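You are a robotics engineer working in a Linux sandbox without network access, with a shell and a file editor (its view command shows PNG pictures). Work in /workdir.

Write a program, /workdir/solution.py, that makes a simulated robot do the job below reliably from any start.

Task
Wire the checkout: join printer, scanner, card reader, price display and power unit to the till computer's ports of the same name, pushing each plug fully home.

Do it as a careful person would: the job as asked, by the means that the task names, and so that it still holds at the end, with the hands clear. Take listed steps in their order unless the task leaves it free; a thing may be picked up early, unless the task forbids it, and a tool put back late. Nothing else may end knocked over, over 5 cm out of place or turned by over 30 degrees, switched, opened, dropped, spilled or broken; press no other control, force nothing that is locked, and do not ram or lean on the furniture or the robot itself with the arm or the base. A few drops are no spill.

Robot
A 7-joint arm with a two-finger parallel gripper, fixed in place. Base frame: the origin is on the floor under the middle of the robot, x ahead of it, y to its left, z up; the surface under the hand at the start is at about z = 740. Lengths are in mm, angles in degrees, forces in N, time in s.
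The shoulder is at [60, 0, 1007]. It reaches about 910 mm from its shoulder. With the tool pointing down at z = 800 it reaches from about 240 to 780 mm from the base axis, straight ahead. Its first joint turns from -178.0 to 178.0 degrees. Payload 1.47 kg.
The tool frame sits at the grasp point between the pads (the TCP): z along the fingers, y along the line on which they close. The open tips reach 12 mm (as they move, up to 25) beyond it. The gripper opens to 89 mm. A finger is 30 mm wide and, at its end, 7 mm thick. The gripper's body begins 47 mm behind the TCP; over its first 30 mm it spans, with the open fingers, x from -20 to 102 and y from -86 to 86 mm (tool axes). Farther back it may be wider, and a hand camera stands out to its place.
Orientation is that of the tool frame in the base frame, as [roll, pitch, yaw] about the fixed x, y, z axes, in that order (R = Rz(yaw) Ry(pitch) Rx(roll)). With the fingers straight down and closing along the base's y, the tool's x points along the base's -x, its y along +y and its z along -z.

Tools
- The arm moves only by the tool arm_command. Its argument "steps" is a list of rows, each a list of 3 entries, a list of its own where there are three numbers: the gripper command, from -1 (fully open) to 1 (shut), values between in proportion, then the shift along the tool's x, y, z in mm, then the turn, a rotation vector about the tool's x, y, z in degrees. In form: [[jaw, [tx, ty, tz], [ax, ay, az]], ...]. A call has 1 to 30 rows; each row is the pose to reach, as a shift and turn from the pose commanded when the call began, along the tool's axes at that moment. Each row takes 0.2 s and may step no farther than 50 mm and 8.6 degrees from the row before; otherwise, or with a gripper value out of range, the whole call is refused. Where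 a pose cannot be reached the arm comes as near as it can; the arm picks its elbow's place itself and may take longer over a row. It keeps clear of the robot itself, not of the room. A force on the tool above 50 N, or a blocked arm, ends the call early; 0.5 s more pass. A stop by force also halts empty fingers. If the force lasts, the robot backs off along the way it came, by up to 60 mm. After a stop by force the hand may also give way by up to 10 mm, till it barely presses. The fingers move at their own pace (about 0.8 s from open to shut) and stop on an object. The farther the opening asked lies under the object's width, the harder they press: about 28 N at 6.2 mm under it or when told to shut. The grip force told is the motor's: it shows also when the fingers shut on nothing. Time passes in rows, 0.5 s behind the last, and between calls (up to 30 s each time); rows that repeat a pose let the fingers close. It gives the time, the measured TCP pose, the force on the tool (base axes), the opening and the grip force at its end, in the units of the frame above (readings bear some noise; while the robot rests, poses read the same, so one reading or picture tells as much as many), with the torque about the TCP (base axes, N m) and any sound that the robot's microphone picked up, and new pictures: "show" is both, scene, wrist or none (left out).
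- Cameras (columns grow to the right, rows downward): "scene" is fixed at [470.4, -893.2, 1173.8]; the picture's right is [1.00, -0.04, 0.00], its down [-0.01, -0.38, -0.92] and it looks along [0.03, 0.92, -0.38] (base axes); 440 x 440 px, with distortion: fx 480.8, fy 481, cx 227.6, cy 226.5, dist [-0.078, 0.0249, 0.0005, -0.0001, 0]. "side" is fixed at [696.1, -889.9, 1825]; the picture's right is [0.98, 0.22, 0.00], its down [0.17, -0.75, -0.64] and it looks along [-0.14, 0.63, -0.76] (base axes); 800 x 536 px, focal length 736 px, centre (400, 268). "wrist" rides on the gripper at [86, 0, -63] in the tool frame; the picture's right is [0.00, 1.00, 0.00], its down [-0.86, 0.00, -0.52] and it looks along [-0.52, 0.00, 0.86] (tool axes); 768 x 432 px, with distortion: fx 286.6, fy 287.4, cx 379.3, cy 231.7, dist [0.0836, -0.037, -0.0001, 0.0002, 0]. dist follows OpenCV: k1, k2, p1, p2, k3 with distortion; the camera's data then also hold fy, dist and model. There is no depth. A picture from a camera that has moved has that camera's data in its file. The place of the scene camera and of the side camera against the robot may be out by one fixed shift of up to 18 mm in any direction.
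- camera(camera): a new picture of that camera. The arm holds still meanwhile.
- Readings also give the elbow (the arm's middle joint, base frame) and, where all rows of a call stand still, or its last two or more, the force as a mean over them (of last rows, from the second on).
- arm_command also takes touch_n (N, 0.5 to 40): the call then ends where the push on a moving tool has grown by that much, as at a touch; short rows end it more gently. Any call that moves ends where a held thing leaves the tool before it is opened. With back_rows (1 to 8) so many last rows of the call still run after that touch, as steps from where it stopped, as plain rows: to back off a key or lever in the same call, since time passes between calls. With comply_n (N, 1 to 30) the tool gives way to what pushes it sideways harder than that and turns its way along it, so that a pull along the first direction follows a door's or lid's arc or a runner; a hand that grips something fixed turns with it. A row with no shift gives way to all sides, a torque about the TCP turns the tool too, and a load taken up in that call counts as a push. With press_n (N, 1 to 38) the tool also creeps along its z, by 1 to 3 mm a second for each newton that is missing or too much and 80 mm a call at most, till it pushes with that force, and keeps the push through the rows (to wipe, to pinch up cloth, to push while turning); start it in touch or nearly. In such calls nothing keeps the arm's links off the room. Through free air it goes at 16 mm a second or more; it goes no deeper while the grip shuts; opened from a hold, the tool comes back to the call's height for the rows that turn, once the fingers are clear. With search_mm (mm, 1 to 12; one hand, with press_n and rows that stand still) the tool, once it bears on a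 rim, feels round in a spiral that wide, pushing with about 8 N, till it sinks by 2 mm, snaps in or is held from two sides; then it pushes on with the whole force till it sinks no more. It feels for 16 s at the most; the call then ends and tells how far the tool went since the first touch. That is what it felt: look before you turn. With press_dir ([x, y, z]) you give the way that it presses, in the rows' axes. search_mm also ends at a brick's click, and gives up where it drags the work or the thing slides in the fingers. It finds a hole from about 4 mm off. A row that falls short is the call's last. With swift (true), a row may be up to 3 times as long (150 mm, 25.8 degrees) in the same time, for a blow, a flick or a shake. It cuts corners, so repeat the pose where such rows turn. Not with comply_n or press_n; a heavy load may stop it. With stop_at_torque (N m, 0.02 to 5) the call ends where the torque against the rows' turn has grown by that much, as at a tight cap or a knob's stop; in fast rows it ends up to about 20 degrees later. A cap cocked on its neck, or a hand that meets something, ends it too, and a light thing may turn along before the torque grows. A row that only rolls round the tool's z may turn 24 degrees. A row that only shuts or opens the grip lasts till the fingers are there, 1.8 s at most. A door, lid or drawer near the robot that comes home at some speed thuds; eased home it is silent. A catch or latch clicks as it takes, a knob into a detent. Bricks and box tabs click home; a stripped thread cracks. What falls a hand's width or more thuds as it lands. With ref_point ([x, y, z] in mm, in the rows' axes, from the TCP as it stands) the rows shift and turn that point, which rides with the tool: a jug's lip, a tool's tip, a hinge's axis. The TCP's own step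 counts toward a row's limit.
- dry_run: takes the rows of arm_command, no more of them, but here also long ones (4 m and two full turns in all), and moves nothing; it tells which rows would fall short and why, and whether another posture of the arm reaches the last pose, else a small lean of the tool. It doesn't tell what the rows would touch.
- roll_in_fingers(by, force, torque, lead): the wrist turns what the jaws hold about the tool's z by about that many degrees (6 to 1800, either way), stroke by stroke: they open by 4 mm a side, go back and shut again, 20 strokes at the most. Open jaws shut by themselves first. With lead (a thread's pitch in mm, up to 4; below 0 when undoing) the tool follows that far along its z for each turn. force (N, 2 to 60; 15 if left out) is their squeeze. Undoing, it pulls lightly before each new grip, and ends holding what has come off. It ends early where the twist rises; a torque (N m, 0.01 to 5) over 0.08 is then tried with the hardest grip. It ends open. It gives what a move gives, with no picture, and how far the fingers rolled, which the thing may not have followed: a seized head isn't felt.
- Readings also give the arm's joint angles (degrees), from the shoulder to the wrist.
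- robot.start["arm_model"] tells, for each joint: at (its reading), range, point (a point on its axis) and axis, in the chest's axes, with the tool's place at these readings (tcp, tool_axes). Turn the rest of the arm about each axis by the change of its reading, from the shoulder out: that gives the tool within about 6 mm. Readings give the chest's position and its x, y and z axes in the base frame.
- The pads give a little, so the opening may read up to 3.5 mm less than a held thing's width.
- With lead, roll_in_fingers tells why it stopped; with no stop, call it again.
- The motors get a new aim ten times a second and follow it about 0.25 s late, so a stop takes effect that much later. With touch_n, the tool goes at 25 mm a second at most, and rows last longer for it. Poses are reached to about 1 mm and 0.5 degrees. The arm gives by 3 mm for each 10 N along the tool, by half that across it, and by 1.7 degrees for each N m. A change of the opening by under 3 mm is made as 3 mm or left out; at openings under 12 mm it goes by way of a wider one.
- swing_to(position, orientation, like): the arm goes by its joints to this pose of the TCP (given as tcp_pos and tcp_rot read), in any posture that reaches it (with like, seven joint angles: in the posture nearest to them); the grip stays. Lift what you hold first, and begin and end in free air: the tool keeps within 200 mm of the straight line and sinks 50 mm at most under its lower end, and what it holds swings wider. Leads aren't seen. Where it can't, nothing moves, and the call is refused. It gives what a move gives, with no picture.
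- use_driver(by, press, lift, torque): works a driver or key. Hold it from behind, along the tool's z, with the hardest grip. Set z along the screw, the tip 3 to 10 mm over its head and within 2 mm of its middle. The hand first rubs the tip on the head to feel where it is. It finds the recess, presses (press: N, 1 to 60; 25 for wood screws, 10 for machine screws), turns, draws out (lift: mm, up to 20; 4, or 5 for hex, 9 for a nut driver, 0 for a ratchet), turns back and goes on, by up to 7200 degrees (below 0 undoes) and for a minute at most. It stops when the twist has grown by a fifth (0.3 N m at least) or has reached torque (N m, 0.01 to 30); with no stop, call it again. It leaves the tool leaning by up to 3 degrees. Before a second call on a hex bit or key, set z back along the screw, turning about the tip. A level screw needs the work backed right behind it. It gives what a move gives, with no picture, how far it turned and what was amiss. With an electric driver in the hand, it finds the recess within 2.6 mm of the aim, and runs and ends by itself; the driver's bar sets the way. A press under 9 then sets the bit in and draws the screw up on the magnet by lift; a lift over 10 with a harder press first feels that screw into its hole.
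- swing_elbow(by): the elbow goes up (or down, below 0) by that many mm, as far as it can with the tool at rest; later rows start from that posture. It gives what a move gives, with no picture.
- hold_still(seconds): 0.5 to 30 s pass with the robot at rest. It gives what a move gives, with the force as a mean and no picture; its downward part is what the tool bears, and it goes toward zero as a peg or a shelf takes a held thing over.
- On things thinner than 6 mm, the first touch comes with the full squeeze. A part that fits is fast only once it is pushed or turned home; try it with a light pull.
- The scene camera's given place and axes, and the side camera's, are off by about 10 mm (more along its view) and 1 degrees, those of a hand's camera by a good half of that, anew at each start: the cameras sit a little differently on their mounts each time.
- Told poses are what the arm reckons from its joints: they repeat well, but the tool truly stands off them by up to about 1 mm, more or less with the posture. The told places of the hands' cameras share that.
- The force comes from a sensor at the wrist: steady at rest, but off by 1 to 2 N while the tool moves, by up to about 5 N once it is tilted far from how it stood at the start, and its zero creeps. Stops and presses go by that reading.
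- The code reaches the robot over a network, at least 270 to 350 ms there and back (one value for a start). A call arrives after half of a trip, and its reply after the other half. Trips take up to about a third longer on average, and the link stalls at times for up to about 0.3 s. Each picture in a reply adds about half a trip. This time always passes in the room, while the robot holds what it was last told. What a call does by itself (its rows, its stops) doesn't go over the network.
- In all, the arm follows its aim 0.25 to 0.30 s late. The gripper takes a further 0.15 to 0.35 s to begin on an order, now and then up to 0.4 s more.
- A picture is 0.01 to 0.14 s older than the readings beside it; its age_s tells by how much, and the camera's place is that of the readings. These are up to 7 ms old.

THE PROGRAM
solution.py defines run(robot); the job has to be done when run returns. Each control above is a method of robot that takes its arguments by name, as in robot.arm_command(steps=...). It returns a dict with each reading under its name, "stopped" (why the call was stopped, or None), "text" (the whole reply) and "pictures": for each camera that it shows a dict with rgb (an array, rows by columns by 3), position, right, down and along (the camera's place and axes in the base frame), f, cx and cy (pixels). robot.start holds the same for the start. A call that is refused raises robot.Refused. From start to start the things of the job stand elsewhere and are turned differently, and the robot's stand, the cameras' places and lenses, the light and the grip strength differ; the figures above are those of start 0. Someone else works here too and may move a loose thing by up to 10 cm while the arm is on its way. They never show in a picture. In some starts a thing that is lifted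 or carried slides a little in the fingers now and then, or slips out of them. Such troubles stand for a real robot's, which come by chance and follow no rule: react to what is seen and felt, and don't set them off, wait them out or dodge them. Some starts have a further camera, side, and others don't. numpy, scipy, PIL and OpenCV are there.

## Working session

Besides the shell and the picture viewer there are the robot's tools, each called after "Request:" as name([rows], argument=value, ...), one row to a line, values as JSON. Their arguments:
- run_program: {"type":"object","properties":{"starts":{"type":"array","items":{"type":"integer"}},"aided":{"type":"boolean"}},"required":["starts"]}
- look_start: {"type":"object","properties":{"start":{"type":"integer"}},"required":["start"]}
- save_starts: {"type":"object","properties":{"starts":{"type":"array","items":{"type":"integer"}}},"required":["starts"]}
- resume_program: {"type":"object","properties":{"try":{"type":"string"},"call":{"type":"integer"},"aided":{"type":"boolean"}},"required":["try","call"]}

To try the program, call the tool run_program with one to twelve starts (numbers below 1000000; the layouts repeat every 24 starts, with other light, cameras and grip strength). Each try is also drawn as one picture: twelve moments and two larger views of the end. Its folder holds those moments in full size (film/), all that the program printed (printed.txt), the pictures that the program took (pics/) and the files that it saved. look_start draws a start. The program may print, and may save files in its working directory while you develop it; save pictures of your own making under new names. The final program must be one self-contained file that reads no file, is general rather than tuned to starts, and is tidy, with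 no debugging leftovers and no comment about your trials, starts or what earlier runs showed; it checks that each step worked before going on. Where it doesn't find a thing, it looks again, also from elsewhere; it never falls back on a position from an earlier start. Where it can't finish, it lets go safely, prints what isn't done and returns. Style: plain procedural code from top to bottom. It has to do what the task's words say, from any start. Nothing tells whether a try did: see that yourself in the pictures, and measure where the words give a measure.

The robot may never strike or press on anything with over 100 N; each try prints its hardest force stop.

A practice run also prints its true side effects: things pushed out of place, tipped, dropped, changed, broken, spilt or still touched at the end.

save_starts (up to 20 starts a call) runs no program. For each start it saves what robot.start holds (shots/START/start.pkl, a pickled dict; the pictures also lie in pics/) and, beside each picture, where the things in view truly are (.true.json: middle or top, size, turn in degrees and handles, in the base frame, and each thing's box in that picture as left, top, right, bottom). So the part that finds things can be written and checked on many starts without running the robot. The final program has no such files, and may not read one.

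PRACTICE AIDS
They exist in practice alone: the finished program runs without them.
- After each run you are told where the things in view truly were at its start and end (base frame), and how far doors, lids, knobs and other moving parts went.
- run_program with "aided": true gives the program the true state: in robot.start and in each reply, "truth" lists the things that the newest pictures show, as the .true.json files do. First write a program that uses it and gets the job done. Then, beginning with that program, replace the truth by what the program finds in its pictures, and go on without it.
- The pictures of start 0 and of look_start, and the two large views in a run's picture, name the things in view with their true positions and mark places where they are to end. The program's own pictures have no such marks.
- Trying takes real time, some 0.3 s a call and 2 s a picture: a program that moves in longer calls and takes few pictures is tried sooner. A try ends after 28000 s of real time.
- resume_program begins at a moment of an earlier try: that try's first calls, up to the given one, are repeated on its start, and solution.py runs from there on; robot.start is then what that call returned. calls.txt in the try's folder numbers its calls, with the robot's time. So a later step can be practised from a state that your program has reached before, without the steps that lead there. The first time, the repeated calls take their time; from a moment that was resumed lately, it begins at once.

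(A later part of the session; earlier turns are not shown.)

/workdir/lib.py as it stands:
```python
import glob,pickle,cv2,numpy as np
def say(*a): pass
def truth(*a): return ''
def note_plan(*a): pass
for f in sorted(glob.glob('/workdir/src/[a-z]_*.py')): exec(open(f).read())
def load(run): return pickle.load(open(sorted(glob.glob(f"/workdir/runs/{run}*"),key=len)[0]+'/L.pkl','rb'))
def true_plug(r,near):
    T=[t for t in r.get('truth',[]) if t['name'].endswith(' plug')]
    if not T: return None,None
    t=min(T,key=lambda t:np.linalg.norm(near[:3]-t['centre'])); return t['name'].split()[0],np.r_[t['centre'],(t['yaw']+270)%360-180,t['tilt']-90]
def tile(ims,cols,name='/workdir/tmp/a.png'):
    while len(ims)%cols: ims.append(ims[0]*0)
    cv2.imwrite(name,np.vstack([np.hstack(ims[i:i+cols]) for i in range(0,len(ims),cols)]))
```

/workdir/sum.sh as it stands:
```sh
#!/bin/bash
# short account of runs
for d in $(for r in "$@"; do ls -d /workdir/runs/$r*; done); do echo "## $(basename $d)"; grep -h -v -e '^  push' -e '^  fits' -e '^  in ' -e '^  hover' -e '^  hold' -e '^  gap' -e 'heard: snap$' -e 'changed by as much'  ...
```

Request:
run_program(starts=[62,63,64,65,66,67,68,69,70,71], aided=true)

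```text
start 62: the program ran to its end; ended at 964 s after 391 calls; force stops 0; side effects: none; picture: runs/024_start62/film.png
truly, at the start (base frame, mm): blue lead middle [554.0, 302.0, 743.0]; blue plug middle [682.0, 294.0, 746.0], turned -116.0 degrees; blue plug middle [640.0, 207.0, 746.0], turned -116.0 degrees; green lead middle [449.0, -158.0, 743.0]; green plug middle [525.0, -55.0, 747.0], turned -58.0 degrees; green plug middle [576.0, -137.0, 746.0], turned -58.0 degrees; yellow lead middle [496.0, 124.0, 743.0]; yellow plug middle [621.0, 159.0, 746.0], turned -96.0 degrees; yellow plug middle [611.0, 64.0, 746.0], turned -96.0 degrees; white lead middle [505.0, -319.0, 743.0]; white plug middle [633.0, -304.0, 746.0], turned -105.0 degrees; white plug middle [607.0, -397.0, 746.0], turned -105.0 degrees; red lead middle [535.0, -41.0, 743.0]; red plug middle [654.0, 22.0, 746.0], turned -97.0 degrees; red plug middle [641.0, -73.0, 746.0], turned -97.0 degrees
truly, at the end (base frame, mm): blue lead middle [591.0, 165.0, 751.0]; blue plug middle [696.0, 285.0, 770.0], turned -88.0 degrees; blue plug middle [696.0, 58.0, 770.0], turned -90.0 degrees; green lead middle [600.0, 38.0, 753.0]; green plug middle [696.0, 155.0, 770.0], turned -88.0 degrees; green plug middle [696.0, 11.0, 771.0], turned -90.0 degrees; yellow lead middle [587.0, -131.0, 750.0]; yellow plug middle [698.0, -35.0, 770.0], turned -90.0 degrees; yellow plug middle [698.0, -225.0, 770.0], turned -90.0 degrees; white lead middle [593.0, -200.0, 754.0]; white plug middle [696.0, -81.0, 771.0], turned -89.0 degrees; white plug middle [696.0, -324.0, 771.0], turned -91.0 degrees; red lead middle [631.0, -275.0, 762.0]; red plug middle [697.0, -127.0, 771.0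], turned -90.0 degrees; red plug middle [696.0, -422.0, 770.0], turned -90.0 degrees
All ten plugs are home.

start 63: the program ran to its end; ended at 863 s after 349 calls; force stops 0; side effects: none; picture: runs/024_start63/film.png
truly, at the start (base frame, mm): blue lead middle [502.0, 297.0, 743.0]; blue plug middle [618.0, 352.0, 746.0], turned -86.0 degrees; blue plug middle [624.0, 256.0, 746.0], turned -86.0 degrees; green lead middle [452.0, -61.0, 744.0]; green plug middle [571.0, -13.0, 746.0], turned -90.0 degrees; green plug middle [571.0, -109.0, 746.0], turned -90.0 degrees; yellow lead middle [498.0, 120.0, 743.0]; yellow plug middle [603.0, 196.0, 746.0], turned -76.0 degrees; yellow plug middle [627.0, 102.0, 746.0], turned -76.0 degrees; white lead middle [511.0, -239.0, 743.0]; white plug middle [606.0, -153.0, 746.0], turned -70.0 degrees; white plug middle [639.0, -243.0, 746.0], turned -70.0 degrees; red lead middle [549.0, -92.0, 743.0]; red plug middle [643.0, -5.0, 746.0], turned -69.0 degrees; red plug middle [678.0, -94.0, 746.0], turned -69.0 degrees; orange gum box middle [508.0, -510.0, 758.0], turned -92.0 degrees
truly, at the end (base frame, mm): blue lead middle [590.0, 220.0, 753.0]; blue plug middle [696.0, 335.0, 770.0], turned -89.0 degrees; blue plug middle [696.0, 107.0, 771.0], turned -90.0 degrees; green lead middle [583.0, 146.0, 755.0]; green plug middle [696.0, 205.0, 771.0], turned -90.0 degrees; green plug middle [696.0, 61.0, 771.0], turned -90.0 degrees; yellow lead middle [586.0, -85.0, 751.0]; yellow plug middle [698.0, 15.0, 770.0], turned -90.0 degrees; yellow plug middle [698.0, -175.0, 770.0], turned -90.0 degrees; white lead middle [593.0, -154.0, 754.0]; white plug middle [696.0, -31.0, 771.0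], turned -89.0 degrees; white plug middle [696.0, -275.0, 770.0], turned -91.0 degrees; red lead middle [606.0, -223.0, 755.0]; red plug middle [696.0, -77.0, 770.0], turned -90.0 degrees; red plug middle [696.0, -372.0, 771.0], turned -90.0 degrees
All ten plugs are home.

start 64: the program ran to its end; ended at 1051 s after 405 calls; force stops 0; side effects: none; picture: runs/024_start64/film.png
truly, at the start (base frame, mm): blue lead middle [491.0, 133.0, 744.0]; blue plug middle [595.0, 208.0, 746.0], turned -77.0 degrees; blue plug middle [617.0, 115.0, 746.0], turned -76.0 degrees; green lead middle [480.0, -167.0, 744.0]; green plug middle [562.0, -69.0, 747.0], turned -62.0 degrees; green plug middle [607.0, -153.0, 746.0], turned -62.0 degrees; yellow lead middle [558.0, 93.0, 743.0]; yellow plug middle [669.0, 161.0, 746.0], turned -81.0 degrees; yellow plug middle [684.0, 67.0, 746.0], turned -81.0 degrees; white lead middle [484.0, -342.0, 743.0]; white plug middle [612.0, -347.0, 746.0], turned -114.0 degrees; white plug middle [573.0, -435.0, 746.0], turned -114.0 degrees; red lead middle [558.0, -82.0, 743.0]; red plug middle [669.0, -17.0, 746.0], turned -82.0 degrees; red plug middle [683.0, -112.0, 746.0], turned -82.0 degrees
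truly, at the end (base frame, mm): blue lead middle [591.0, 164.0, 752.0]; blue plug middle [696.0, 285.0, 770.0], turned -89.0 degrees; blue plug middle [695.0, 58.0, 770.0], turned -91.0 degrees; green lead middle [581.0, 80.0, 753.0]; green plug middle [696.0, 155.0, 770.0], turned -90.0 degrees; green plug middle [695.0, 11.0, 771.0], turned -90.0 degrees; yellow lead middle [586.0, -131.0, 753.0]; yellow plug middle [698.0, -35.0, 771.0], turned -90.0 degrees; yellow plug middle [698.0, -225.0, 770.0], turned -90.0 degrees; white lead middle [594.0, -200.0, 753.0]; white plug middle [696.0, -81.0, 771.0], turned -89.0 degrees; white plug middle [696.0, -325.0, 771.0], turned -91.0 degrees; red lead middle [608.0, -271.0, 756.0]; red plug middle [696.0, -127.0, 771.0], turned -90.0 degrees; red plug middle [697.0, -422.0, 770.0], turned -90.0 degrees
All ten plugs are home.

start 65: the program ran to its end; ended at 917 s after 364 calls; force stops 0; side effects: none; picture: runs/024_start65/film.png
truly, at the start (base frame, mm): blue lead middle [460.0, 163.0, 743.0]; blue plug middle [571.0, 227.0, 746.0], turned -82.0 degrees; blue plug middle [584.0, 132.0, 746.0], turned -82.0 degrees; green lead middle [479.0, -212.0, 744.0]; green plug middle [582.0, -140.0, 746.0], turned -79.0 degrees; green plug middle [607.0, -235.0, 746.0], turned -78.0 degrees; yellow lead middle [563.0, 144.0, 744.0]; yellow plug middle [682.0, 198.0, 746.0], turned -88.0 degrees; yellow plug middle [685.0, 102.0, 746.0], turned -88.0 degrees; white lead middle [538.0, -374.0, 743.0]; white plug middle [666.0, -364.0, 746.0], turned -108.0 degrees; white plug middle [637.0, -456.0, 746.0], turned -108.0 degrees; red lead middle [532.0, -135.0, 743.0]; red plug middle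 [611.0, -33.0, 746.0], turned -60.0 degrees; red plug middle [659.0, -117.0, 746.0], turned -58.0 degrees
truly, at the end (base frame, mm): blue lead middle [590.0, 173.0, 753.0]; blue plug middle [696.0, 285.0, 771.0], turned -89.0 degrees; blue plug middle [696.0, 57.0, 770.0], turned -90.0 degrees; green lead middle [582.0, 74.0, 753.0]; green plug middle [696.0, 155.0, 771.0], turned -90.0 degrees; green plug middle [696.0, 11.0, 770.0], turned -90.0 degrees; yellow lead middle [586.0, -135.0, 751.0]; yellow plug middle [698.0, -35.0, 770.0], turned -90.0 degrees; yellow plug middle [698.0, -225.0, 770.0], turned -90.0 degrees; white lead middle [594.0, -203.0, 753.0]; white plug middle [696.0, -81.0, 771.0], turned -90.0 degrees; white plug middle [696.0, -325.0, 771.0], turned -90.0 degrees; red lead middle [606.0, -275.0, 754.0]; red plug middle [696.0, -127.0, 770.0], turned -90.0 degrees; red plug middle [696.0, -422.0, 770.0], turned -91.0 degrees
All ten plugs are home.

start 66: the program ran to its end; ended at 970 s after 372 calls; force stops 0; side effects: none; picture: runs/024_start66/film.png
truly, at the start (base frame, mm): blue lead middle [443.0, 283.0, 743.0]; blue plug middle [567.0, 314.0, 746.0], turned -98.0 degrees; blue plug middle [554.0, 219.0, 746.0], turned -98.0 degrees; green lead middle [499.0, -241.0, 744.0]; green plug middle [594.0, -155.0, 746.0], turned -70.0 degrees; green plug middle [626.0, -245.0, 746.0], turned -70.0 degrees; yellow lead middle [449.0, -50.0, 743.0]; yellow plug middle [545.0, 37.0, 746.0], turned -70.0 degrees; yellow plug middle [579.0, -53.0, 746.0], turned -70.0 degrees; white lead middle [436.0, -307.0, 744.0]; white plug middle [532.0, -223.0, 746.0], turned -71.0 degrees; white plug middle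 [564.0, -314.0, 746.0], turned -71.0 degrees; red lead middle [545.0, -151.0, 743.0]; red plug middle [653.0, -82.0, 746.0], turned -79.0 degrees; red plug middle [671.0, -176.0, 746.0], turned -79.0 degrees; orange gum box middle [508.0, -560.0, 758.0], turned -92.0 degrees
truly, at the end (base frame, mm): blue lead middle [590.0, 172.0, 753.0]; blue plug middle [696.0, 285.0, 771.0], turned -89.0 degrees; blue plug middle [696.0, 57.0, 771.0], turned -90.0 degrees; green lead middle [582.0, 80.0, 752.0]; green plug middle [696.0, 155.0, 770.0], turned -90.0 degrees; green plug middle [696.0, 11.0, 770.0], turned -90.0 degrees; yellow lead middle [586.0, -135.0, 751.0]; yellow plug middle [698.0, -35.0, 770.0], turned -90.0 degrees; yellow plug middle [698.0, -225.0, 770.0], turned -90.0 degrees; white lead middle [594.0, -198.0, 753.0]; white plug middle [696.0, -81.0, 771.0], turned -89.0 degrees; white plug middle [696.0, -325.0, 771.0], turned -90.0 degrees; red lead middle [606.0, -273.0, 754.0]; red plug middle [696.0, -127.0, 770.0], turned -90.0 degrees; red plug middle [696.0, -422.0, 770.0], turned -90.0 degrees
All ten plugs are home.

start 67: the program ran to its end; ended at 870 s after 334 calls; force stops 0; side effects: none; picture: runs/024_start67/film.png
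truly, at the start (base frame, mm): blue lead middle [530.0, 379.0, 743.0]; blue plug middle [654.0, 411.0, 746.0], turned -97.0 degrees; blue plug middle [642.0, 316.0, 746.0], turned -97.0 degrees; green lead middle [516.0, -64.0, 744.0]; green plug middle [632.0, -9.0, 746.0], turned -87.0 degrees; green plug middle [637.0, -105.0, 746.0], turned -87.0 degrees; yellow lead middle [557.0, 104.0, 743.0]; yellow plug middle [632.0, 210.0, 746.0], turned -57.0 degrees; yellow plug middle [684.0, 130.0, 746.0], turned -57.0 degrees; white lead middle [543.0, -244.0, 743.0]; white plug middle [647.0, -169.0, 746.0], turned -76.0 degrees; white plug middle [669.0, -262.0, 746.0], turned -76.0 degrees; red lead middle [545.0, -21.0, 743.0]; red plug middle [657.0, 41.0, 746.0], turned -83.0 degrees; red plug middle [670.0, -54.0, 746.0], turned -84.0 degrees
truly, at the end (base frame, mm): blue lead middle [590.0, 220.0, 752.0]; blue plug middle [696.0, 335.0, 770.0], turned -89.0 degrees; blue plug middle [696.0, 107.0, 770.0], turned -90.0 degrees; green lead middle [582.0, 136.0, 753.0]; green plug middle [695.0, 205.0, 771.0], turned -89.0 degrees; green plug middle [696.0, 61.0, 771.0], turned -89.0 degrees; yellow lead middle [586.0, -85.0, 751.0]; yellow plug middle [698.0, 15.0, 770.0], turned -90.0 degrees; yellow plug middle [698.0, -175.0, 770.0], turned -90.0 degrees; white lead middle [593.0, -151.0, 754.0]; white plug middle [696.0, -31.0, 771.0], turned -89.0 degrees; white plug middle [696.0, -275.0, 771.0], turned -90.0 degrees; red lead middle [607.0, -225.0, 754.0]; red plug middle [696.0, -77.0, 771.0], turned -90.0 degrees; red plug middle [696.0, -372.0, 770.0], turned -90.0 degrees
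All ten plugs are home.

start 68: the program ran to its end; ended at 819 s after 340 calls; force stops 0; side effects: none; picture: runs/024_start68/film.png
truly, at the start (base frame, mm): blue lead middle [499.0, 142.0, 743.0]; blue plug middle [608.0, 210.0, 746.0], turned -80.0 degrees; blue plug middle [625.0, 116.0, 746.0], turned -80.0 degrees; green lead middle [561.0, -162.0, 743.0]; green plug middle [687.0, -137.0, 746.0], turned -101.0 degrees; green plug middle [668.0, -231.0, 746.0], turned -101.0 degrees; yellow lead middle [434.0, 23.0, 744.0]; yellow plug middle [555.0, 76.0, 746.0], turned -91.0 degrees; yellow plug middle [555.0, -16.0, 747.0], turned -87.0 degrees; white lead middle [443.0, -378.0, 743.0]; white plug middle [559.0, -324.0, 746.0], turned -87.0 degrees; white plug middle [564.0, -420.0, 746.0], turned -87.0 degrees; red lead middle [514.0, 14.0, 743.0]; red plug middle [644.0, 22.0, 746.0], turned -109.0 degrees; red plug middle [610.0, -69.0, 746.0], turned -105.0 degrees
truly, at the end (base frame, mm): blue lead middle [590.0, 169.0, 753.0]; blue plug middle [696.0, 285.0, 770.0], turned -89.0 degrees; blue plug middle [696.0, 58.0, 770.0], turned -90.0 degrees; green lead middle [582.0, 78.0, 753.0]; green plug middle [696.0, 155.0, 771.0], turned -89.0 degrees; green plug middle [696.0, 11.0, 771.0], turned -90.0 degrees; yellow lead middle [586.0, -135.0, 751.0]; yellow plug middle [698.0, -35.0, 770.0], turned -90.0 degrees; yellow plug middle [698.0, -225.0, 770.0], turned -90.0 degrees; white lead middle [593.0, -202.0, 753.0]; white plug middle [695.0, -81.0, 771.0], turned -89.0 degrees; white plug middle [696.0, -325.0, 771.0], turned -91.0 degrees; red lead middle [607.0, -272.0, 754.0]; red plug middle [697.0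, -127.0, 770.0], turned -90.0 degrees; red plug middle [697.0, -421.0, 770.0], turned -91.0 degrees
All ten plugs are home.

start 69: the program ran to its end; ended at 862 s after 340 calls; force stops 0; side effects: none; picture: runs/024_start69/film.png
truly, at the start (base frame, mm): blue lead middle [524.0, 268.0, 743.0]; blue plug middle [645.0, 309.0, 746.0], turned -93.0 degrees; blue plug middle [640.0, 213.0, 746.0], turned -93.0 degrees; green lead middle [524.0, -238.0, 743.0]; green plug middle [623.0, -159.0, 746.0], turned -74.0 degrees; green plug middle [652.0, -250.0, 746.0], turned -74.0 degrees; yellow lead middle [554.0, 140.0, 743.0]; yellow plug middle [684.0, 129.0, 746.0], turned -117.0 degrees; yellow plug middle [641.0, 44.0, 746.0], turned -117.0 degrees; white lead middle [463.0, -272.0, 744.0]; white plug middle [574.0, -211.0, 746.0], turned -83.0 degrees; white plug middle [587.0, -306.0, 746.0], turned -82.0 degrees; red lead middle [541.0, -56.0, 743.0]; red plug middle [662.0, -13.0, 746.0], turned -92.0 degrees; red plug middle [658.0, -109.0, 746.0], turned -92.0 degrees
truly, at the end (base frame, mm): blue lead middle [590.0, 173.0, 753.0]; blue plug middle [696.0, 285.0, 770.0], turned -89.0 degrees; blue plug middle [696.0, 58.0, 771.0], turned -90.0 degrees; green lead middle [582.0, 77.0, 753.0]; green plug middle [695.0, 155.0, 771.0], turned -89.0 degrees; green plug middle [696.0, 11.0, 771.0], turned -90.0 degrees; yellow lead middle [586.0, -134.0, 751.0]; yellow plug middle [698.0, -35.0, 770.0], turned -90.0 degrees; yellow plug middle [698.0, -225.0, 770.0], turned -91.0 degrees; white lead middle [595.0, -197.0, 753.0]; white plug middle [696.0, -81.0, 771.0], turned -90.0 degrees; white plug middle [696.0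, -325.0, 771.0], turned -90.0 degrees; red lead middle [607.0, -275.0, 754.0]; red plug middle [696.0, -127.0, 771.0], turned -90.0 degrees; red plug middle [697.0, -422.0, 771.0], turned -90.0 degrees
All ten plugs are home.

start 70: the program ran to its end; ended at 942 s after 390 calls; force stops 0; side effects: none; picture: runs/024_start70/film.png
truly, at the start (base frame, mm): blue lead middle [529.0, 349.0, 743.0]; blue plug middle [657.0, 352.0, 746.0], turned -110.0 degrees; blue plug middle [623.0, 262.0, 746.0], turned -110.0 degrees; green lead middle [485.0, -82.0, 744.0]; green plug middle [607.0, -108.0, 746.0], turned -119.0 degrees; green plug middle [558.0, -189.0, 746.0], turned -122.0 degrees; yellow lead middle [523.0, 174.0, 743.0]; yellow plug middle [652.0, 188.0, 746.0], turned -105.0 degrees; yellow plug middle [627.0, 96.0, 746.0], turned -105.0 degrees; white lead middle [543.0, -374.0, 743.0]; white plug middle [624.0, -275.0, 746.0], turned -62.0 degrees; white plug middle [670.0, -359.0, 746.0], turned -62.0 degrees; red lead middle [511.0, 2.0, 743.0]; red plug middle [633.0, 40.0, 746.0], turned -91.0 degrees; red plug middle [626.0, -54.0, 746.0], turned -98.0 degrees
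truly, at the end (base frame, mm): blue lead middle [590.0, 224.0, 752.0]; blue plug middle [696.0, 335.0, 770.0], turned -88.0 degrees; blue plug middle [696.0, 108.0, 770.0], turned -91.0 degrees; green lead middle [582.0, 131.0, 753.0]; green plug middle [696.0, 205.0, 771.0], turned -89.0 degrees; green plug middle [696.0, 61.0, 771.0], turned -90.0 degrees; yellow lead middle [586.0, -85.0, 751.0]; yellow plug middle [698.0, 15.0, 770.0], turned -90.0 degrees; yellow plug middle [698.0, -175.0, 770.0], turned -90.0 degrees; white lead middle [595.0, -159.0, 755.0]; white plug middle [696.0, -31.0, 771.0], turned -89.0 degrees; white plug middle [696.0, -275.0, 771.0], turned -91.0 degrees; red lead middle [607.0, -225.0, 753.0]; red plug middle [696.0, -78.0, 771.0], turned -89.0 degrees; red plug middle [697.0, -372.0, 770.0], turned -90.0 degrees
All ten plugs are home.

start 71: the program ran to its end; ended at 1024 s after 387 calls; force stops 0; side effects: none; picture: runs/024_start71/film.png
truly, at the start (base frame, mm): blue lead middle [419.0, 282.0, 744.0]; blue plug middle [519.0, 387.0, 746.0], turned -59.0 degrees; blue plug middle [527.0, 283.0, 746.0], turned -56.0 degrees; green lead middle [509.0, -173.0, 743.0]; green plug middle [618.0, -88.0, 746.0], turned -65.0 degrees; green plug middle [626.0, -189.0, 746.0], turned -70.0 degrees; yellow lead middle [457.0, 177.0, 744.0]; yellow plug middle [567.0, 230.0, 746.0], turned -88.0 degrees; yellow plug middle [588.0, 136.0, 746.0], turned -90.0 degrees; white lead middle [543.0, -285.0, 743.0]; white plug middle [666.0, -254.0, 746.0], turned -96.0 degrees; white plug middle [654.0, -350.0, 746.0], turned -99.0 degrees; red lead middle [516.0, 61.0, 743.0]; red plug middle [640.0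, 92.0, 746.0], turned -98.0 degrees; red plug middle [627.0, -3.0, 746.0], turned -98.0 degrees
truly, at the end (base frame, mm): blue lead middle [591.0, 265.0, 752.0]; blue plug middle [696.0, 385.0, 771.0], turned -89.0 degrees; blue plug middle [696.0, 158.0, 770.0], turned -91.0 degrees; green lead middle [582.0, 176.0, 753.0]; green plug middle [696.0, 255.0, 770.0], turned -90.0 degrees; green plug middle [696.0, 111.0, 771.0], turned -90.0 degrees; yellow lead middle [586.0, -34.0, 751.0]; yellow plug middle [698.0, 65.0, 770.0], turned -90.0 degrees; yellow plug middle [697.0, -125.0, 770.0], turned -90.0 degrees; white lead middle [594.0, -103.0, 752.0]; white plug middle [695.0, 19.0, 770.0], turned -90.0 degrees; white plug middle [696.0, -224.0, 771.0], turned -90.0 degrees; red lead middle [608.0, -177.0, 755.0]; red plug middle [697.0, -27.0, 771.0], turned -90.0 degrees; red plug middle [696.0, -322.0, 771.0], turned -90.0 degrees
All ten plugs are home.
```

```bash
cd /workdir && ./sum.sh 024_ | sed 's/survey \[[0-9 ]*\] //g'; ls runs/024_start62/ runs/024_start62/film | head -40
```

```text
## 024_start62
0.21 P18 [2] park-yb [3] b>285 [4] b>57 [5] park-gg [6] park-rg #111 [529.4, 328.7, 913.7] F [1.1, 0.1, 0.3] w 3.60 REACH joint 7 at its end ; short by 7.0 mm and 1.0 degrees) [7] g>155 [8] g>10 [9] y>-225 [10] y>-35 [11] w>-81 [12] w>-324 [13] park-rn [14] regrip-r [15] r>-421 [16] tug-r [17] [18] tug-r [19] tug-r [20] r>-127 end calls 390 clock 959.60 real 1117 cpu 65 done rwyrwygbgb 

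## 024_start63
0.18 P19 [2] park-yb [3] b>334 [4] b>106 [5] park-gg [6] g>204 [7] g>60 [8] park-wy [9] park-ry [10] y>-175 [11] y>14 [12] w>-275 [13] w>-31 [14] r>-77 [15] regrip-r [16] r>-372 end calls 348 clock 859.10 real 1028 cpu 61 done rwyrwygbgb 

## 024_start64
0.20 P18 [2] park-bb [3] park-yb [4] b>56 [5] regrip-b [6] b>285 [7] g>154 [8] park-rg cord False 6.30 [9] park-rg cord False 6.30 [10] park-rg #177 [258.3, 186.2, 866.9] F [-0.1, 0.0, -0.2] w 0.30 REACH the arm would meet the robot's body; short by 14.0 mm and 0.0 degrees) [11] g>10 [12] y>-225 [13] tug-y [14] y>-35 [15] w>-81 [16] regrip-w [17] w>-325 [18] regrip-r [19] r>-422 [20] r>-127 end calls 404 clock 1047.30 real 1143 cpu 74 done rwyrwygbgb 

## 024_start65
0.14 P18 [2] park-yb [3] b>286 [4] b>58 [5] park-gg [6] park-rg [7] g>156 [8] g>12 [9] g>156 [10] y>-223 [11] y>-34 [12] w>-79 [13] regrip-w [14] w>-324 [15] regrip-r [16] r>-421 [17] r>-125 end calls 363 clock 913.10 real 1065 cpu 63 done rwyrwygbgb 

## 024_start66
0.18 P19 [2] b>284 [3] b>57 [4] park-wg [5] park-yg [6] park-gg [7] park-rg [8] g>154 [9] g>11 [10] y>-224 [11] y>-34 [12] w>-80 [13] regrip-w [14] w>-324 [15] r>-126 [16] regrip-r [17] r>-421 end calls 371 clock 965.90 real 1098 cpu 67 done rwyrwygbgb 

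## 024_start67
0.14 P19 [2] park-yb [3] b>107 [4] b>335 [5] park-gg [6] park-rg [7] g>205 [8] g>61 [9] park-wy [10] y>-174 [11] y>15 [12] w>-30 [13] w>-274 [14] r>-371 [15] r>-76 #326 [666.2, -33.2, 850.7] F [1.0, 1.6, -0.4] w 31.90 REACH joint 3, 7 at its end ; short by 14.0 mm and 1.0 degrees) end calls 333 clock 866.60 real 1038 cpu 63 done rwyrwygbgb 

## 024_start68
0.14 P18 [2] park-yb #31 [261.8, 354.8, 861.1] F [-0.2, -0.3, -0.5] w 2.70 REACH the arm would meet the robot's body; short by 7.0 mm and 0.0 degrees) #32 [261.9, 354.8, 861.2] F [0.0, -0.4, -0.2] w 2.70 REACH the arm would meet the robot's body; short by 9.0 mm and 0.0 degrees) [3] b>56 [4] b>284 [5] park-rg [6] g>154 [7] g>10 [8] y>-224 [9] y>-35 [10] w>-80 [11] regrip-w [12] w>-324 [13] r>-126 [14] regrip-r [15] r>-422 end calls 339 clock 815.30 real 954 cpu 56 done rwyrwygbgb 

## 024_start69
0.13 P18 [2] park-yb [3] b>285 [4] b>57 [5] park-wg [6] park-rg [7] g>155 [8] g>11 [9] y>-224 [10] y>-34 [11] w>-80 [12] regrip-w [13] w>-324 [14] r>-421 [15] r>-126 end calls 339 clock 858.20 real 979 cpu 68 done rwyrwygbgb 

## 024_start70
0.18 P19 [2] unwind-r [3] park-yb [4] b>334 [5] b>106 [6] park-gg [7] park-rg #128 [509.4, 390.4, 914.5] F [0.6, -0.5, -0.3] w 0.90 REACH joint 7 at its end ; short by 8.0 mm and 1.0 degrees) #130 [509.0, 390.3, 927.0] F [0.6, -0.4, -0.4] w 19.50 REACH joint 7 at its end ; short by 33.0 mm and 0.0 degrees) #131 [501.6, 390.6, 947.1] F [0.4, -0.7, -0.1] w 31.60 REACH joint 7 at its end ; short by 12.0 mm and 0.0 degrees) [8] g>204 [9] g>60 [10] y>-174 [11] y>14 [12] w>-31 [13] w>-274 [14] park-rn [15] regrip-r [16] r>-371 [17] tug-r cord False 0.90 [18] tug-r [19] r>-77 end calls 389 clock 938.30 real 1095 cpu 68 done rwyrwygbgb 

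## 024_start71
0.43 P19 [2] unwind-y [3] park-bb [4] park-yb [5] b>157 [6] regrip-b [7] b>384 #137 [688.1, 383.9, 794.1] F [-1.4, -0.5, 0.3] w 19.10 the tool went since the first touch: [4.8, -3.1, 0.0] stopped in row 3: it sank and bears aga [8] park-rg [9] g>255 #186 [683.6, 255.9, 795.7] F [-10.0, -0.5, -1.0] w 18.90 the tool went since the first touch: [5.6, 0.0, -3.2] [10] g>111 [11] y>-124 [12] y>65 [13] w>19 #290 [684.9, 19.2, 796.3] F [-0.7, -1.4, -0.7] w 18.90 the tool went since the first touch: [5.0, -0.4, -1.8] stopped in row 3: it sank and bears ag [14] w>-223 #320 [687.3, -224.6, 795.7] F [-3.4, -4.8, 0.7] w 18.90 the tool went since the first touch: [4.4, -1.2, 1.8] [15] r>-26 [16] r>-319 end calls 386 clock 1020.20 real 1207 cpu 69 done rwyrwygbgb 

runs/024_start62/:
L.pkl
calls.txt
film
film.png
log.txt
pics
printed.txt
solution.py

runs/024_start62/film:
00_0s.png
01_25s.png
02_72s.png
03_121s.png
04_164s.png
05_206s.png
06_290s.png
07_387s.png
08_489s.png
09_626s.png
10_815s.png
11_964s.png
```

View /workdir/runs/024_start62/film.png

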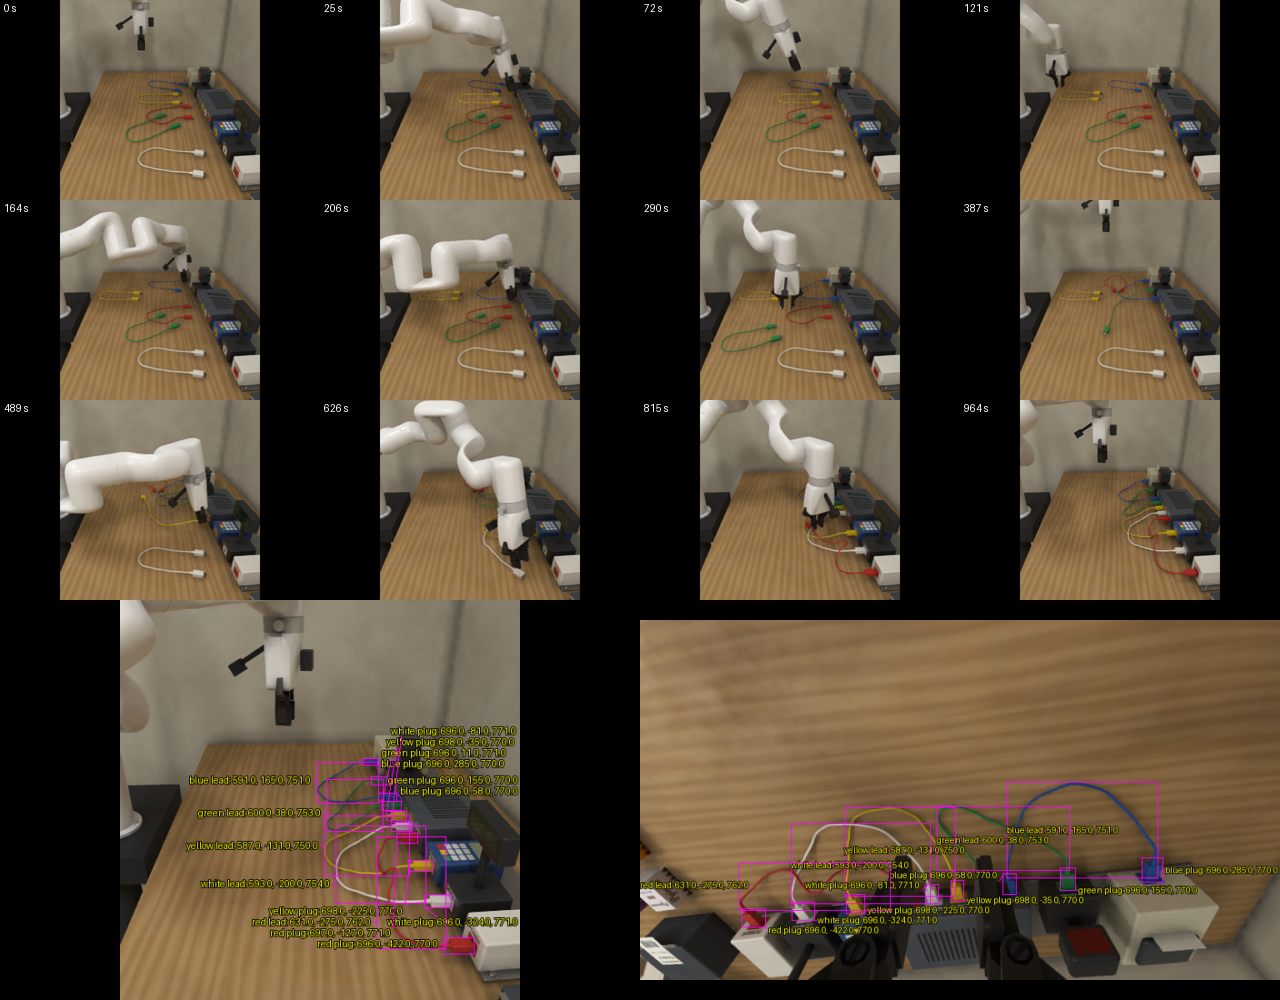

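```bash
cd /workdir && python3 maps.py 0.5 4 024_start62:6,7,8,9,13,14,15,16,17,18,19,20 && grep -v -e '^  push' -e '^  fits' -e '^  in ' runs/024_start62/log.txt | sed -n '/step 6 /,/step 7 /p;/step 13 /,$p' | cut -c1-170
```

```text
== step 6 call 104 g:(398,-131,15)(421,-210,30) y:(412,110,-7)(421,182,-18) w:(636,-305,-15)(610,-399,-17) r:(645,-73,-8)(656,20,-13) 
park red green [466.5 -48.1] [340.8 406.7] -37.77 1 2.48 2.48
  #108 [466.3, -47.8, 765.5] F [0.8, -0.2, 0.6] w 19.60 stopped in row 3: the force on the tool changed by as much as was asked; the commanded pose now lies on the row's 
  cord True 3.60
  #111 [529.4, 328.7, 913.7] F [1.1, 0.1, 0.3] w 3.60 out of reach, approached as far as the arm can: row 5 (row 5: joint 7 at its end (1 is at the shoulder); short by 7.
== step 7 call 121 g:(397,-132,15)(421,-211,31) y:(421,181,-18)(411,109,-7) w:(635,-306,-15)(610,-399,-17) r:(512,211,-89)(553,207,-114) r/b
== step 13 call 268 r:(513,212,-89)(553,207,-114) g/b r/b w/y
park red no way
== step 14 call 274 r:(512,211,-90)(553,207,-115) g/b r/b w/y
plan red [512.2 211.4 746.5 -90.4] -421.43 False (15, 0, -1)
  hover [511.3 211.7 746.3 -89.6 -0 -0.1] 0.95 1.3787515
== step 15 call 291 r:(499,163,8)(553,207,-114) g/b r/b w/y
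plan red [498.9 163.5 746.5 7.8] -421.43 True (20, 0, 1)
  hover [499.3 163.9 746.7 9.3 0.2 -0.1] 0.95 1.4
  hold [-2.2 0 25.5] 19.72 [-2.5 -0.5 25.4] 20.48 [668.5 -388.3 803.4 -0.5] [665 -388 804 0 -1]
  #306 [688.3, -421.2, 794.0] F [-8.1, 0.5, 0.4] w 18.80 heard: snap
  gap red -0.04 0.68 1.016191 -2.00 0.99534327
== step 16 call 317 r:(538,-50,94) g/b w/y r/y r/y r/w r/w
tug red [538.2 -49.5] [555.8 -118.8 765.1] [14.8 -83.7]
  cord True 2.80
== step 17 call 331  g/b w/y r/y r/w r/w
== step 18 call 337 r:(553,-132,109) g/b w/y r/y r/w r/w
tug red [552.9 -132.1] [575 -198.5 765.1] [-65.1 -54.6]
  #340 [572.4, -196.7, 769.1] F [0.3, -0.5, 2.0] w 20.00 stopped in row 3: the force on the tool changed by as much as was asked; the commanded pose now lies on the row's
  cord True 3.20
== step 19 call 351 r:(520,-191,60) g/b w/y r/w r/w
tug red [520.4 -191.5] [518.7 -257.8 765.1] [-42.5 -73.6]
  cord True 3.60
== step 20 call 365 r:(466,-263,76) g/b w/y
plan red [465.7 -262.9 746.5 76] -127.27 True (15, 0, 1)
  hover [465.5 -261.2 746.1 76.3 0.1 -0.3] 1.00 1.4
  hold [-2.5 -0 25.2] 14.80 [-3.9 -0.3 25.1] 14.46 [669.1 -161.9 803.2 0.1] [666 -162 803 0 0]
  #379 [689.8, -126.3, 794.0] F [-9.7, 0.8, 0.6] w 18.80 heard: snap
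  gap red -0.32 0.68 0.9935771 -2.00 1.0
  gap red 0.37 0.60 1.0654761 -2.00 0.7062269
  gap white 0.09 1.00 1.1438494 -2.00 0.7695147
  gap yellow 0.51 0.53 0.9764216 0.00 0.78953546
  gap red 0.03 0.60 1.0369737 -2.00 0.83188725
  gap white 0.25 0.50 1.2015301 0.00 0.45378125
  gap yellow 0.65 0.44 0.8940217 -2.00 1.0
  gap green -0.42 0.59 0.94828606 -2.00 0.92676747
  gap blue -0.32 0.55 1.0164813 -2.00 0.8053719
  gap green -0.76 0.50 0.9226637 -2.00 1.0
  gap blue -8.44 0.49 0.9528762 -2.00 0.93389714
end calls 390 clock 959.60 real 1117 cpu 65 done rwyrwygbgb
```

View /workdir/tmp/a.png

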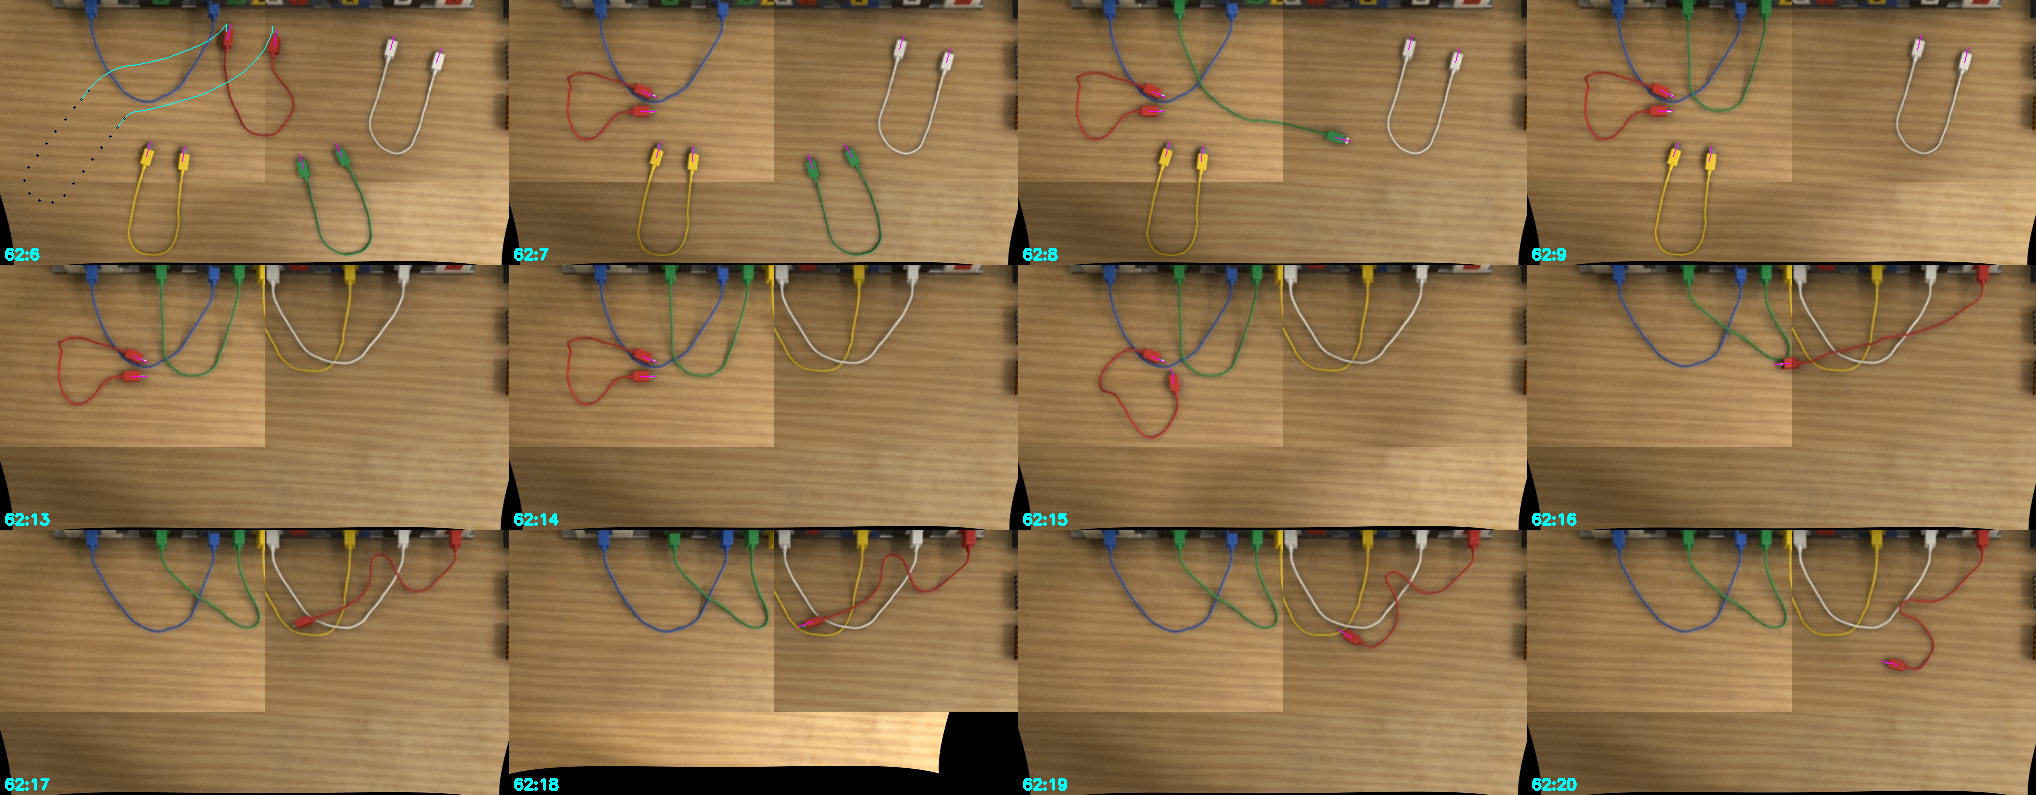

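```bash
cd /workdir && cat devlog.py | head -70; grep -h "REACH\|out of reach" runs/02[0-4]_*/log.txt | sed 's/out of reach, approached as far as the arm can: row [0-9]* (row [0-9]*://' | cut -c1-150 | head -40
```

```text
import pickle, numpy as np, time, os, json
OUT=open('log.txt','w'); L=[]; STEPS=[]; T0=time.time(); SP=[]
def say(*a):
    OUT.write(' '.join(np.array2string(np.round(x,1),suppress_small=True,max_line_width=300,formatter={'float_kind':lambda v:'%g'%v}) if isinstance(x,np.ndarray) else ('%.2f'%x if isinstance(x,float) else str(x)) for x in a)+'\n'); OUT.flush()
KNOWN=('clock','tcp_pos','tcp_rot','contact_force','moment','grip_width','grasp_force','joint angles','elbow','chest position','chest axes',"joints allow a turn about the tool's z of",'mean force','stops so far','taken')
class Spy:
    def __init__(s,robot): s.r=robot; s.start=robot.start; s.Refused=robot.Refused; s.n=0; s.verbose=False; SP.append(s)
    def __getattr__(s,name):
        f=getattr(s.r,name)
        def g(**kw):
            r=f(**kw); s.n+=1; L.append((name,kw,r))
            extra=[l.replace('; the commanded pose is now the measured one','')[:150] for l in r['text'].split('\n') if l.split(':')[0] not in KNOWN]
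            if (extra or s.verbose) and 'tcp_pos' in r: say('  #%d'%s.n,r['tcp_pos'],'F',r['contact_force'],'w',r['grip_width'],*extra)
            return r
        return g
def slim(work): return pickle.loads(pickle.dumps({k:v for k,v in (work or {}).items() if k not in('robot','reply')}))
def save(work=None):
    say('end calls',len(L),'clock',max(r.get('clock',0) for _,_,r in L),'real %.0f cpu %.0f'%(time.time()-T0,time.process_time()),'done',''.join(p['colour'][0] if p['done'] else '-' for p in work['ports']))
    pickle.dump((L,slim(work),STEPS,SP[0].start.get('arm_model')),open('L.pkl','wb'))
def note_plan(*a): STEPS[-1][1]['plan']=a
def note_step(work,leads,views):
    STEPS.append((len(L),slim(work),leads)); STEPS[-1][1]['views']=views
    say('== step',len(STEPS),'call',len(L),' '.join(c[0]+':'+''.join('(%.0f,%.0f,%.0f)'%(p[0],p[1],p[3]) for p in l['plugs']) for c,l in leads.items() if l['plugs']),' '.join(t[0]+'/'+c[0] for c,l in leads.items() for t in l['under']))
def note_ports(work):
    STEPS.append((len(L),slim(work),None))
    say('ports',len(L),work['mount'],np.array([p['place'] for p in work['ports']]).mean(0),np.array([p['place'][1] for p in work['ports']]).round())
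def truth(work,colour,near):
    T=[t for t in work['reply'].get('truth',[]) if t['name']==colour+' plug']
    if not T: return ''
    t=min(T,key=lambda t:np.linalg.norm(near[:3]-t['centre'])); return np.r_[t['centre'],(t['yaw']+270)%360-180,t['tilt']-90]
RESUME=json.load(open('/workdir/resume.json')) if os.path.exists('/workdir/resume.json') else None
def restore(robot):
    D=pickle.load(open('/workdir/runs/%s/L.pkl'%RESUME['run'],'rb'))
    W=[w for n,w,l in D[2] if n==RESUME['call']][0] if len(D)>2 else dict(D[1],side=-1,ports=[dict(p,done=False) for p in D[1]['ports']])
    from scipy.spatial.transform import Rotation
    W.pop('views',0); W.pop('plan',0)
    W.update(robot=robot,reply=robot.start,aim=(np.array(robot.start['tcp_pos'],float),Rotation.from_euler('xyz',robot.start['tcp_rot'],degrees=True).as_matrix()),heard='')
    return W
SEAT=[0,0]
  #148 [508.5, 333.8, 913.0] F [-0.2, 0.2, -0.5] w 3.50  joint 7 at its end (1 is at the shoulder); short by 15.0 mm and 2.0 degrees)
  #150 [507.6, 335.2, 945.0] F [-0.3, -0.2, 0.0] w 19.70  joint 7 at its end (1 is at the shoulder); short by 13.0 mm and 1.0 degrees)
  #97 [263.8, 179.4, 881.5] F [0.2, -0.1, -0.1] w 3.50  the arm would meet the robot's body; short by 17.0 mm and 0.0 degrees)
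  #99 [263.9, 179.4, 881.6] F [0.1, -0.1, 0.1] w 19.50  the arm would meet the robot's body; short by 45.0 mm and 0.0 degrees)
  #111 [529.4, 328.7, 913.7] F [1.1, 0.1, 0.3] w 3.60  joint 7 at its end (1 is at the shoulder); short by 7.0 mm and 1.0 degrees)
  #177 [258.3, 186.2, 866.9] F [-0.1, 0.0, -0.2] w 0.30  the arm would meet the robot's body; short by 14.0 mm and 0.0 degrees)
  #326 [666.2, -33.2, 850.7] F [1.0, 1.6, -0.4] w 31.90  joint 3, 7 at its end (1 is at the shoulder); short by 14.0 mm and 1.0 degrees)
  #31 [261.8, 354.8, 861.1] F [-0.2, -0.3, -0.5] w 2.70  the arm would meet the robot's body; short by 7.0 mm and 0.0 degrees)
  #32 [261.9, 354.8, 861.2] F [0.0, -0.4, -0.2] w 2.70  the arm would meet the robot's body; short by 9.0 mm and 0.0 degrees)
  #128 [509.4, 390.4, 914.5] F [0.6, -0.5, -0.3] w 0.90  joint 7 at its end (1 is at the shoulder); short by 8.0 mm and 1.0 degrees)
  #130 [509.0, 390.3, 927.0] F [0.6, -0.4, -0.4] w 19.50  joint 7 at its end (1 is at the shoulder); short by 33.0 mm and 0.0 degrees)
  #131 [501.6, 390.6, 947.1] F [0.4, -0.7, -0.1] w 31.60  joint 7 at its end (1 is at the shoulder); short by 12.0 mm and 0.0 degrees)
```

```bash
cd /workdir && sed -n '108,113p' runs/024_start62/calls.txt | cut -c1-300; python3 - <<'E'
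import pickle
L=pickle.load(open('runs/024_start62/L.pkl','rb'))
print(type(L), L.keys() if isinstance(L,dict) else len(L))
E
```

```text
108 293.4 s arm_command
109 294.9 s arm_command
110 314.0 s arm_command
111 318.0 s arm_command
112 324.2 s arm_command
113 325.8 s arm_command
<class 'tuple'> 4
```

```bash
cd /workdir && cat > t_j.py <<'E'
import pickle,sys,glob,numpy as np
from scipy.spatial.transform import Rotation as R
for a in sys.argv[1:]:
    run,lo,hi=a.split(':')
    L=pickle.load(open('runs/%s/L.pkl'%run,'rb'))[0]
    print(run)
    for n in range(int(lo),int(hi)+1):
        name,kw,r=L[n-1]
        if 'tcp_pos' not in r: continue
        A=R.from_euler('xyz',r['tcp_rot'],degrees=True).as_matrix()
        yaw=np.degrees(np.arctan2(-A[1,0],-A[0,0])); az=np.degrees(np.arctan2(r['tcp_pos'][1],r['tcp_pos'][0]))
        print(n,name[:5],np.round(r['tcp_pos']),'yaw %.0f az %.0f'%(yaw,az),np.round(r['joint angles']),np.round(r['elbow']),r['grip_width'])
print(pickle.load(open('runs/%s/L.pkl'%run,'rb'))[3]['range'])
E
python3 t_j.py 024_start62:106:113 024_start70:124:131 024_start64:172:178 024_start68:27:33; grep -l "joint 7 at its end\|robot's body" runs/02[0-4]_*/log.txt
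```

```text
024_start62
106 arm_c [466. -48. 810.] yaw 83 az -6 [ 76.  43. -85. 136.  56.  55.  50.] [ 159.  185. 1218.] 31.6
107 arm_c [466. -48. 779.] yaw 83 az -6 [ 72.  44. -78. 137.  60.  51.  48.] [ 175.  185. 1210.] 19.6
108 arm_c [466. -48. 766.] yaw 83 az -6 [ 70.  45. -75. 137.  63.  50.  47.] [ 182.  185. 1206.] 19.6
109 arm_c [466. -48. 766.] yaw 83 az -6 [ 70.  45. -75. 137.  63.  50.  47.] [ 182.  185. 1206.] 3.6
110 arm_c [530. 250. 914.] yaw 7 az 25 [ 92.  62. -92. 102.  62.  86. 163.] [ 104.  260. 1146.] 3.6
111 arm_c [529. 329. 914.] yaw -1 az 32 [  85.   91. -114.   90.   91.  114.  176.] [ 135.  288. 1023.] 3.6
112 arm_c [529. 329. 779.] yaw -1 az 32 [ 90.  98. -99.  97.  96. 100. 175.] [110. 292. 976.] 3.2
113 arm_c [529. 329. 780.] yaw -1 az 32 [ 90.  98. -99.  97.  96. 100. 175.] [109. 292. 976.] 20.4
024_start70
124 arm_c [430.   6. 779.] yaw 75 az 1 [ 89.  47. -84. 144.  65.  53.  60.] [ 116.  216. 1204.] 20.1
125 arm_c [429.   6. 765.] yaw 75 az 1 [ 87.  47. -81. 144.  67.  52.  59.] [ 125.  217. 1201.] 20.1
126 arm_c [429.   5. 765.] yaw 75 az 1 [ 87.  47. -81. 144.  67.  52.  59.] [ 125.  217. 1201.] 3.1
127 arm_c [506. 295. 915.] yaw 14 az 30 [ 96.  63. -93. 102.  63.  88. 161.] [  82.  265. 1141.] 0.9
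128 arm_c [509. 390. 914.] yaw 8 az 37 [  88.   86. -109.   84.   88.  110.  176.] [ 117.  290. 1044.] 0.9
129 arm_c [509. 390. 914.] yaw 8 az 37 [  88.   86. -109.   84.   88.  110.  176.] [ 118.  290. 1044.] 19.5
130 arm_c [509. 390. 927.] yaw 8 az 37 [  88.   86. -111.   83.   88.  111.  175.] [ 121.  288. 1048.] 19.5
131 arm_c [502. 391. 947.] yaw 8 az 38 [  86.   89. -118.   82.   92.  118.  176.] [ 127.  288. 1038.] 31.6
024_start64
172 arm_c [551.  33. 811.] yaw 11 az 3 [ 74.  68. -86. 117.  72.  77. 128.] [ 188.  248. 1111.] 31.5
173 arm_c [550.  33. 779.] yaw 11 az 3 [ 72.  70. -82. 118.  75.  74. 128.] [ 193.  249. 1102.] 19.5
174 arm_c [550.  33. 766.] yaw 11 az 3 [ 72.  71. -80. 118.  77.  73. 127.] [ 196.  250. 1094.] 19.5
175 arm_c [550.  33. 766.] yaw 11 az 3 [ 72.  71. -81. 118.  77.  73. 127.] [ 196.  251. 1093.] 3.6
176 arm_c [368. 125. 915.] yaw 17 az 19 [ 117.   76. -116.  142.   61.   94.  134.] [ -26.  269. 1099.] 1.5
177 arm_c [258. 186. 867.] yaw 17 az 36 [ 135.  112. -117.  155.   75.  122.  144.] [-104.  232.  917.] 0.3
178 arm_c [258. 186. 867.] yaw 17 az 36 [ 135.  112. -117.  155.   75.  122.  144.] [-104.  232.  917.] 19.5
024_start68
27 arm_c [362.  29. 780.] yaw 87 az 5 [108.  58. -93. 156.  73.  63.  48.] [  33.  252. 1164.] 20.3
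28 arm_c [362.  28. 766.] yaw 87 az 4 [106.  58. -90. 156.  76.  61.  47.] [  42.  253. 1163.] 20.3
29 arm_c [362.  28. 766.] yaw 87 az 4 [106.  58. -90. 156.  76.  61.  47.] [  42.  253. 1163.] 3.5
30 arm_c [360. 328. 915.] yaw 23 az 42 [ 122.   81. -109.  121.   72.  102.  155.] [ -50.  270. 1069.] 2.7
31 arm_c [262. 355. 861.] yaw 43 az 54 [ 133.  109. -114.  131.   89.  120.  143.] [-100.  240.  934.] 2.7
32 arm_c [262. 355. 861.] yaw 43 az 54 [ 133.  109. -114.  131.   89.  120.  143.] [-100.  240.  934.] 2.7
33 arm_c [262. 355. 861.] yaw 43 az 54 [ 133.  109. -114.  131.   89.  120.  143.] [-100.  240.  934.] 19.5
[[-175.0, 175.0], [-116.0, 118.0], [-175.0, 175.0], [-3.0, 181.0], [-175.0, 175.0], [-95.0, 178.0], [-175.0, 175.0]]
runs/020_start14/log.txt
runs/021_start24/log.txt
runs/024_start62/log.txt
runs/024_start64/log.txt
runs/024_start68/log.txt
runs/024_start70/log.txt
```

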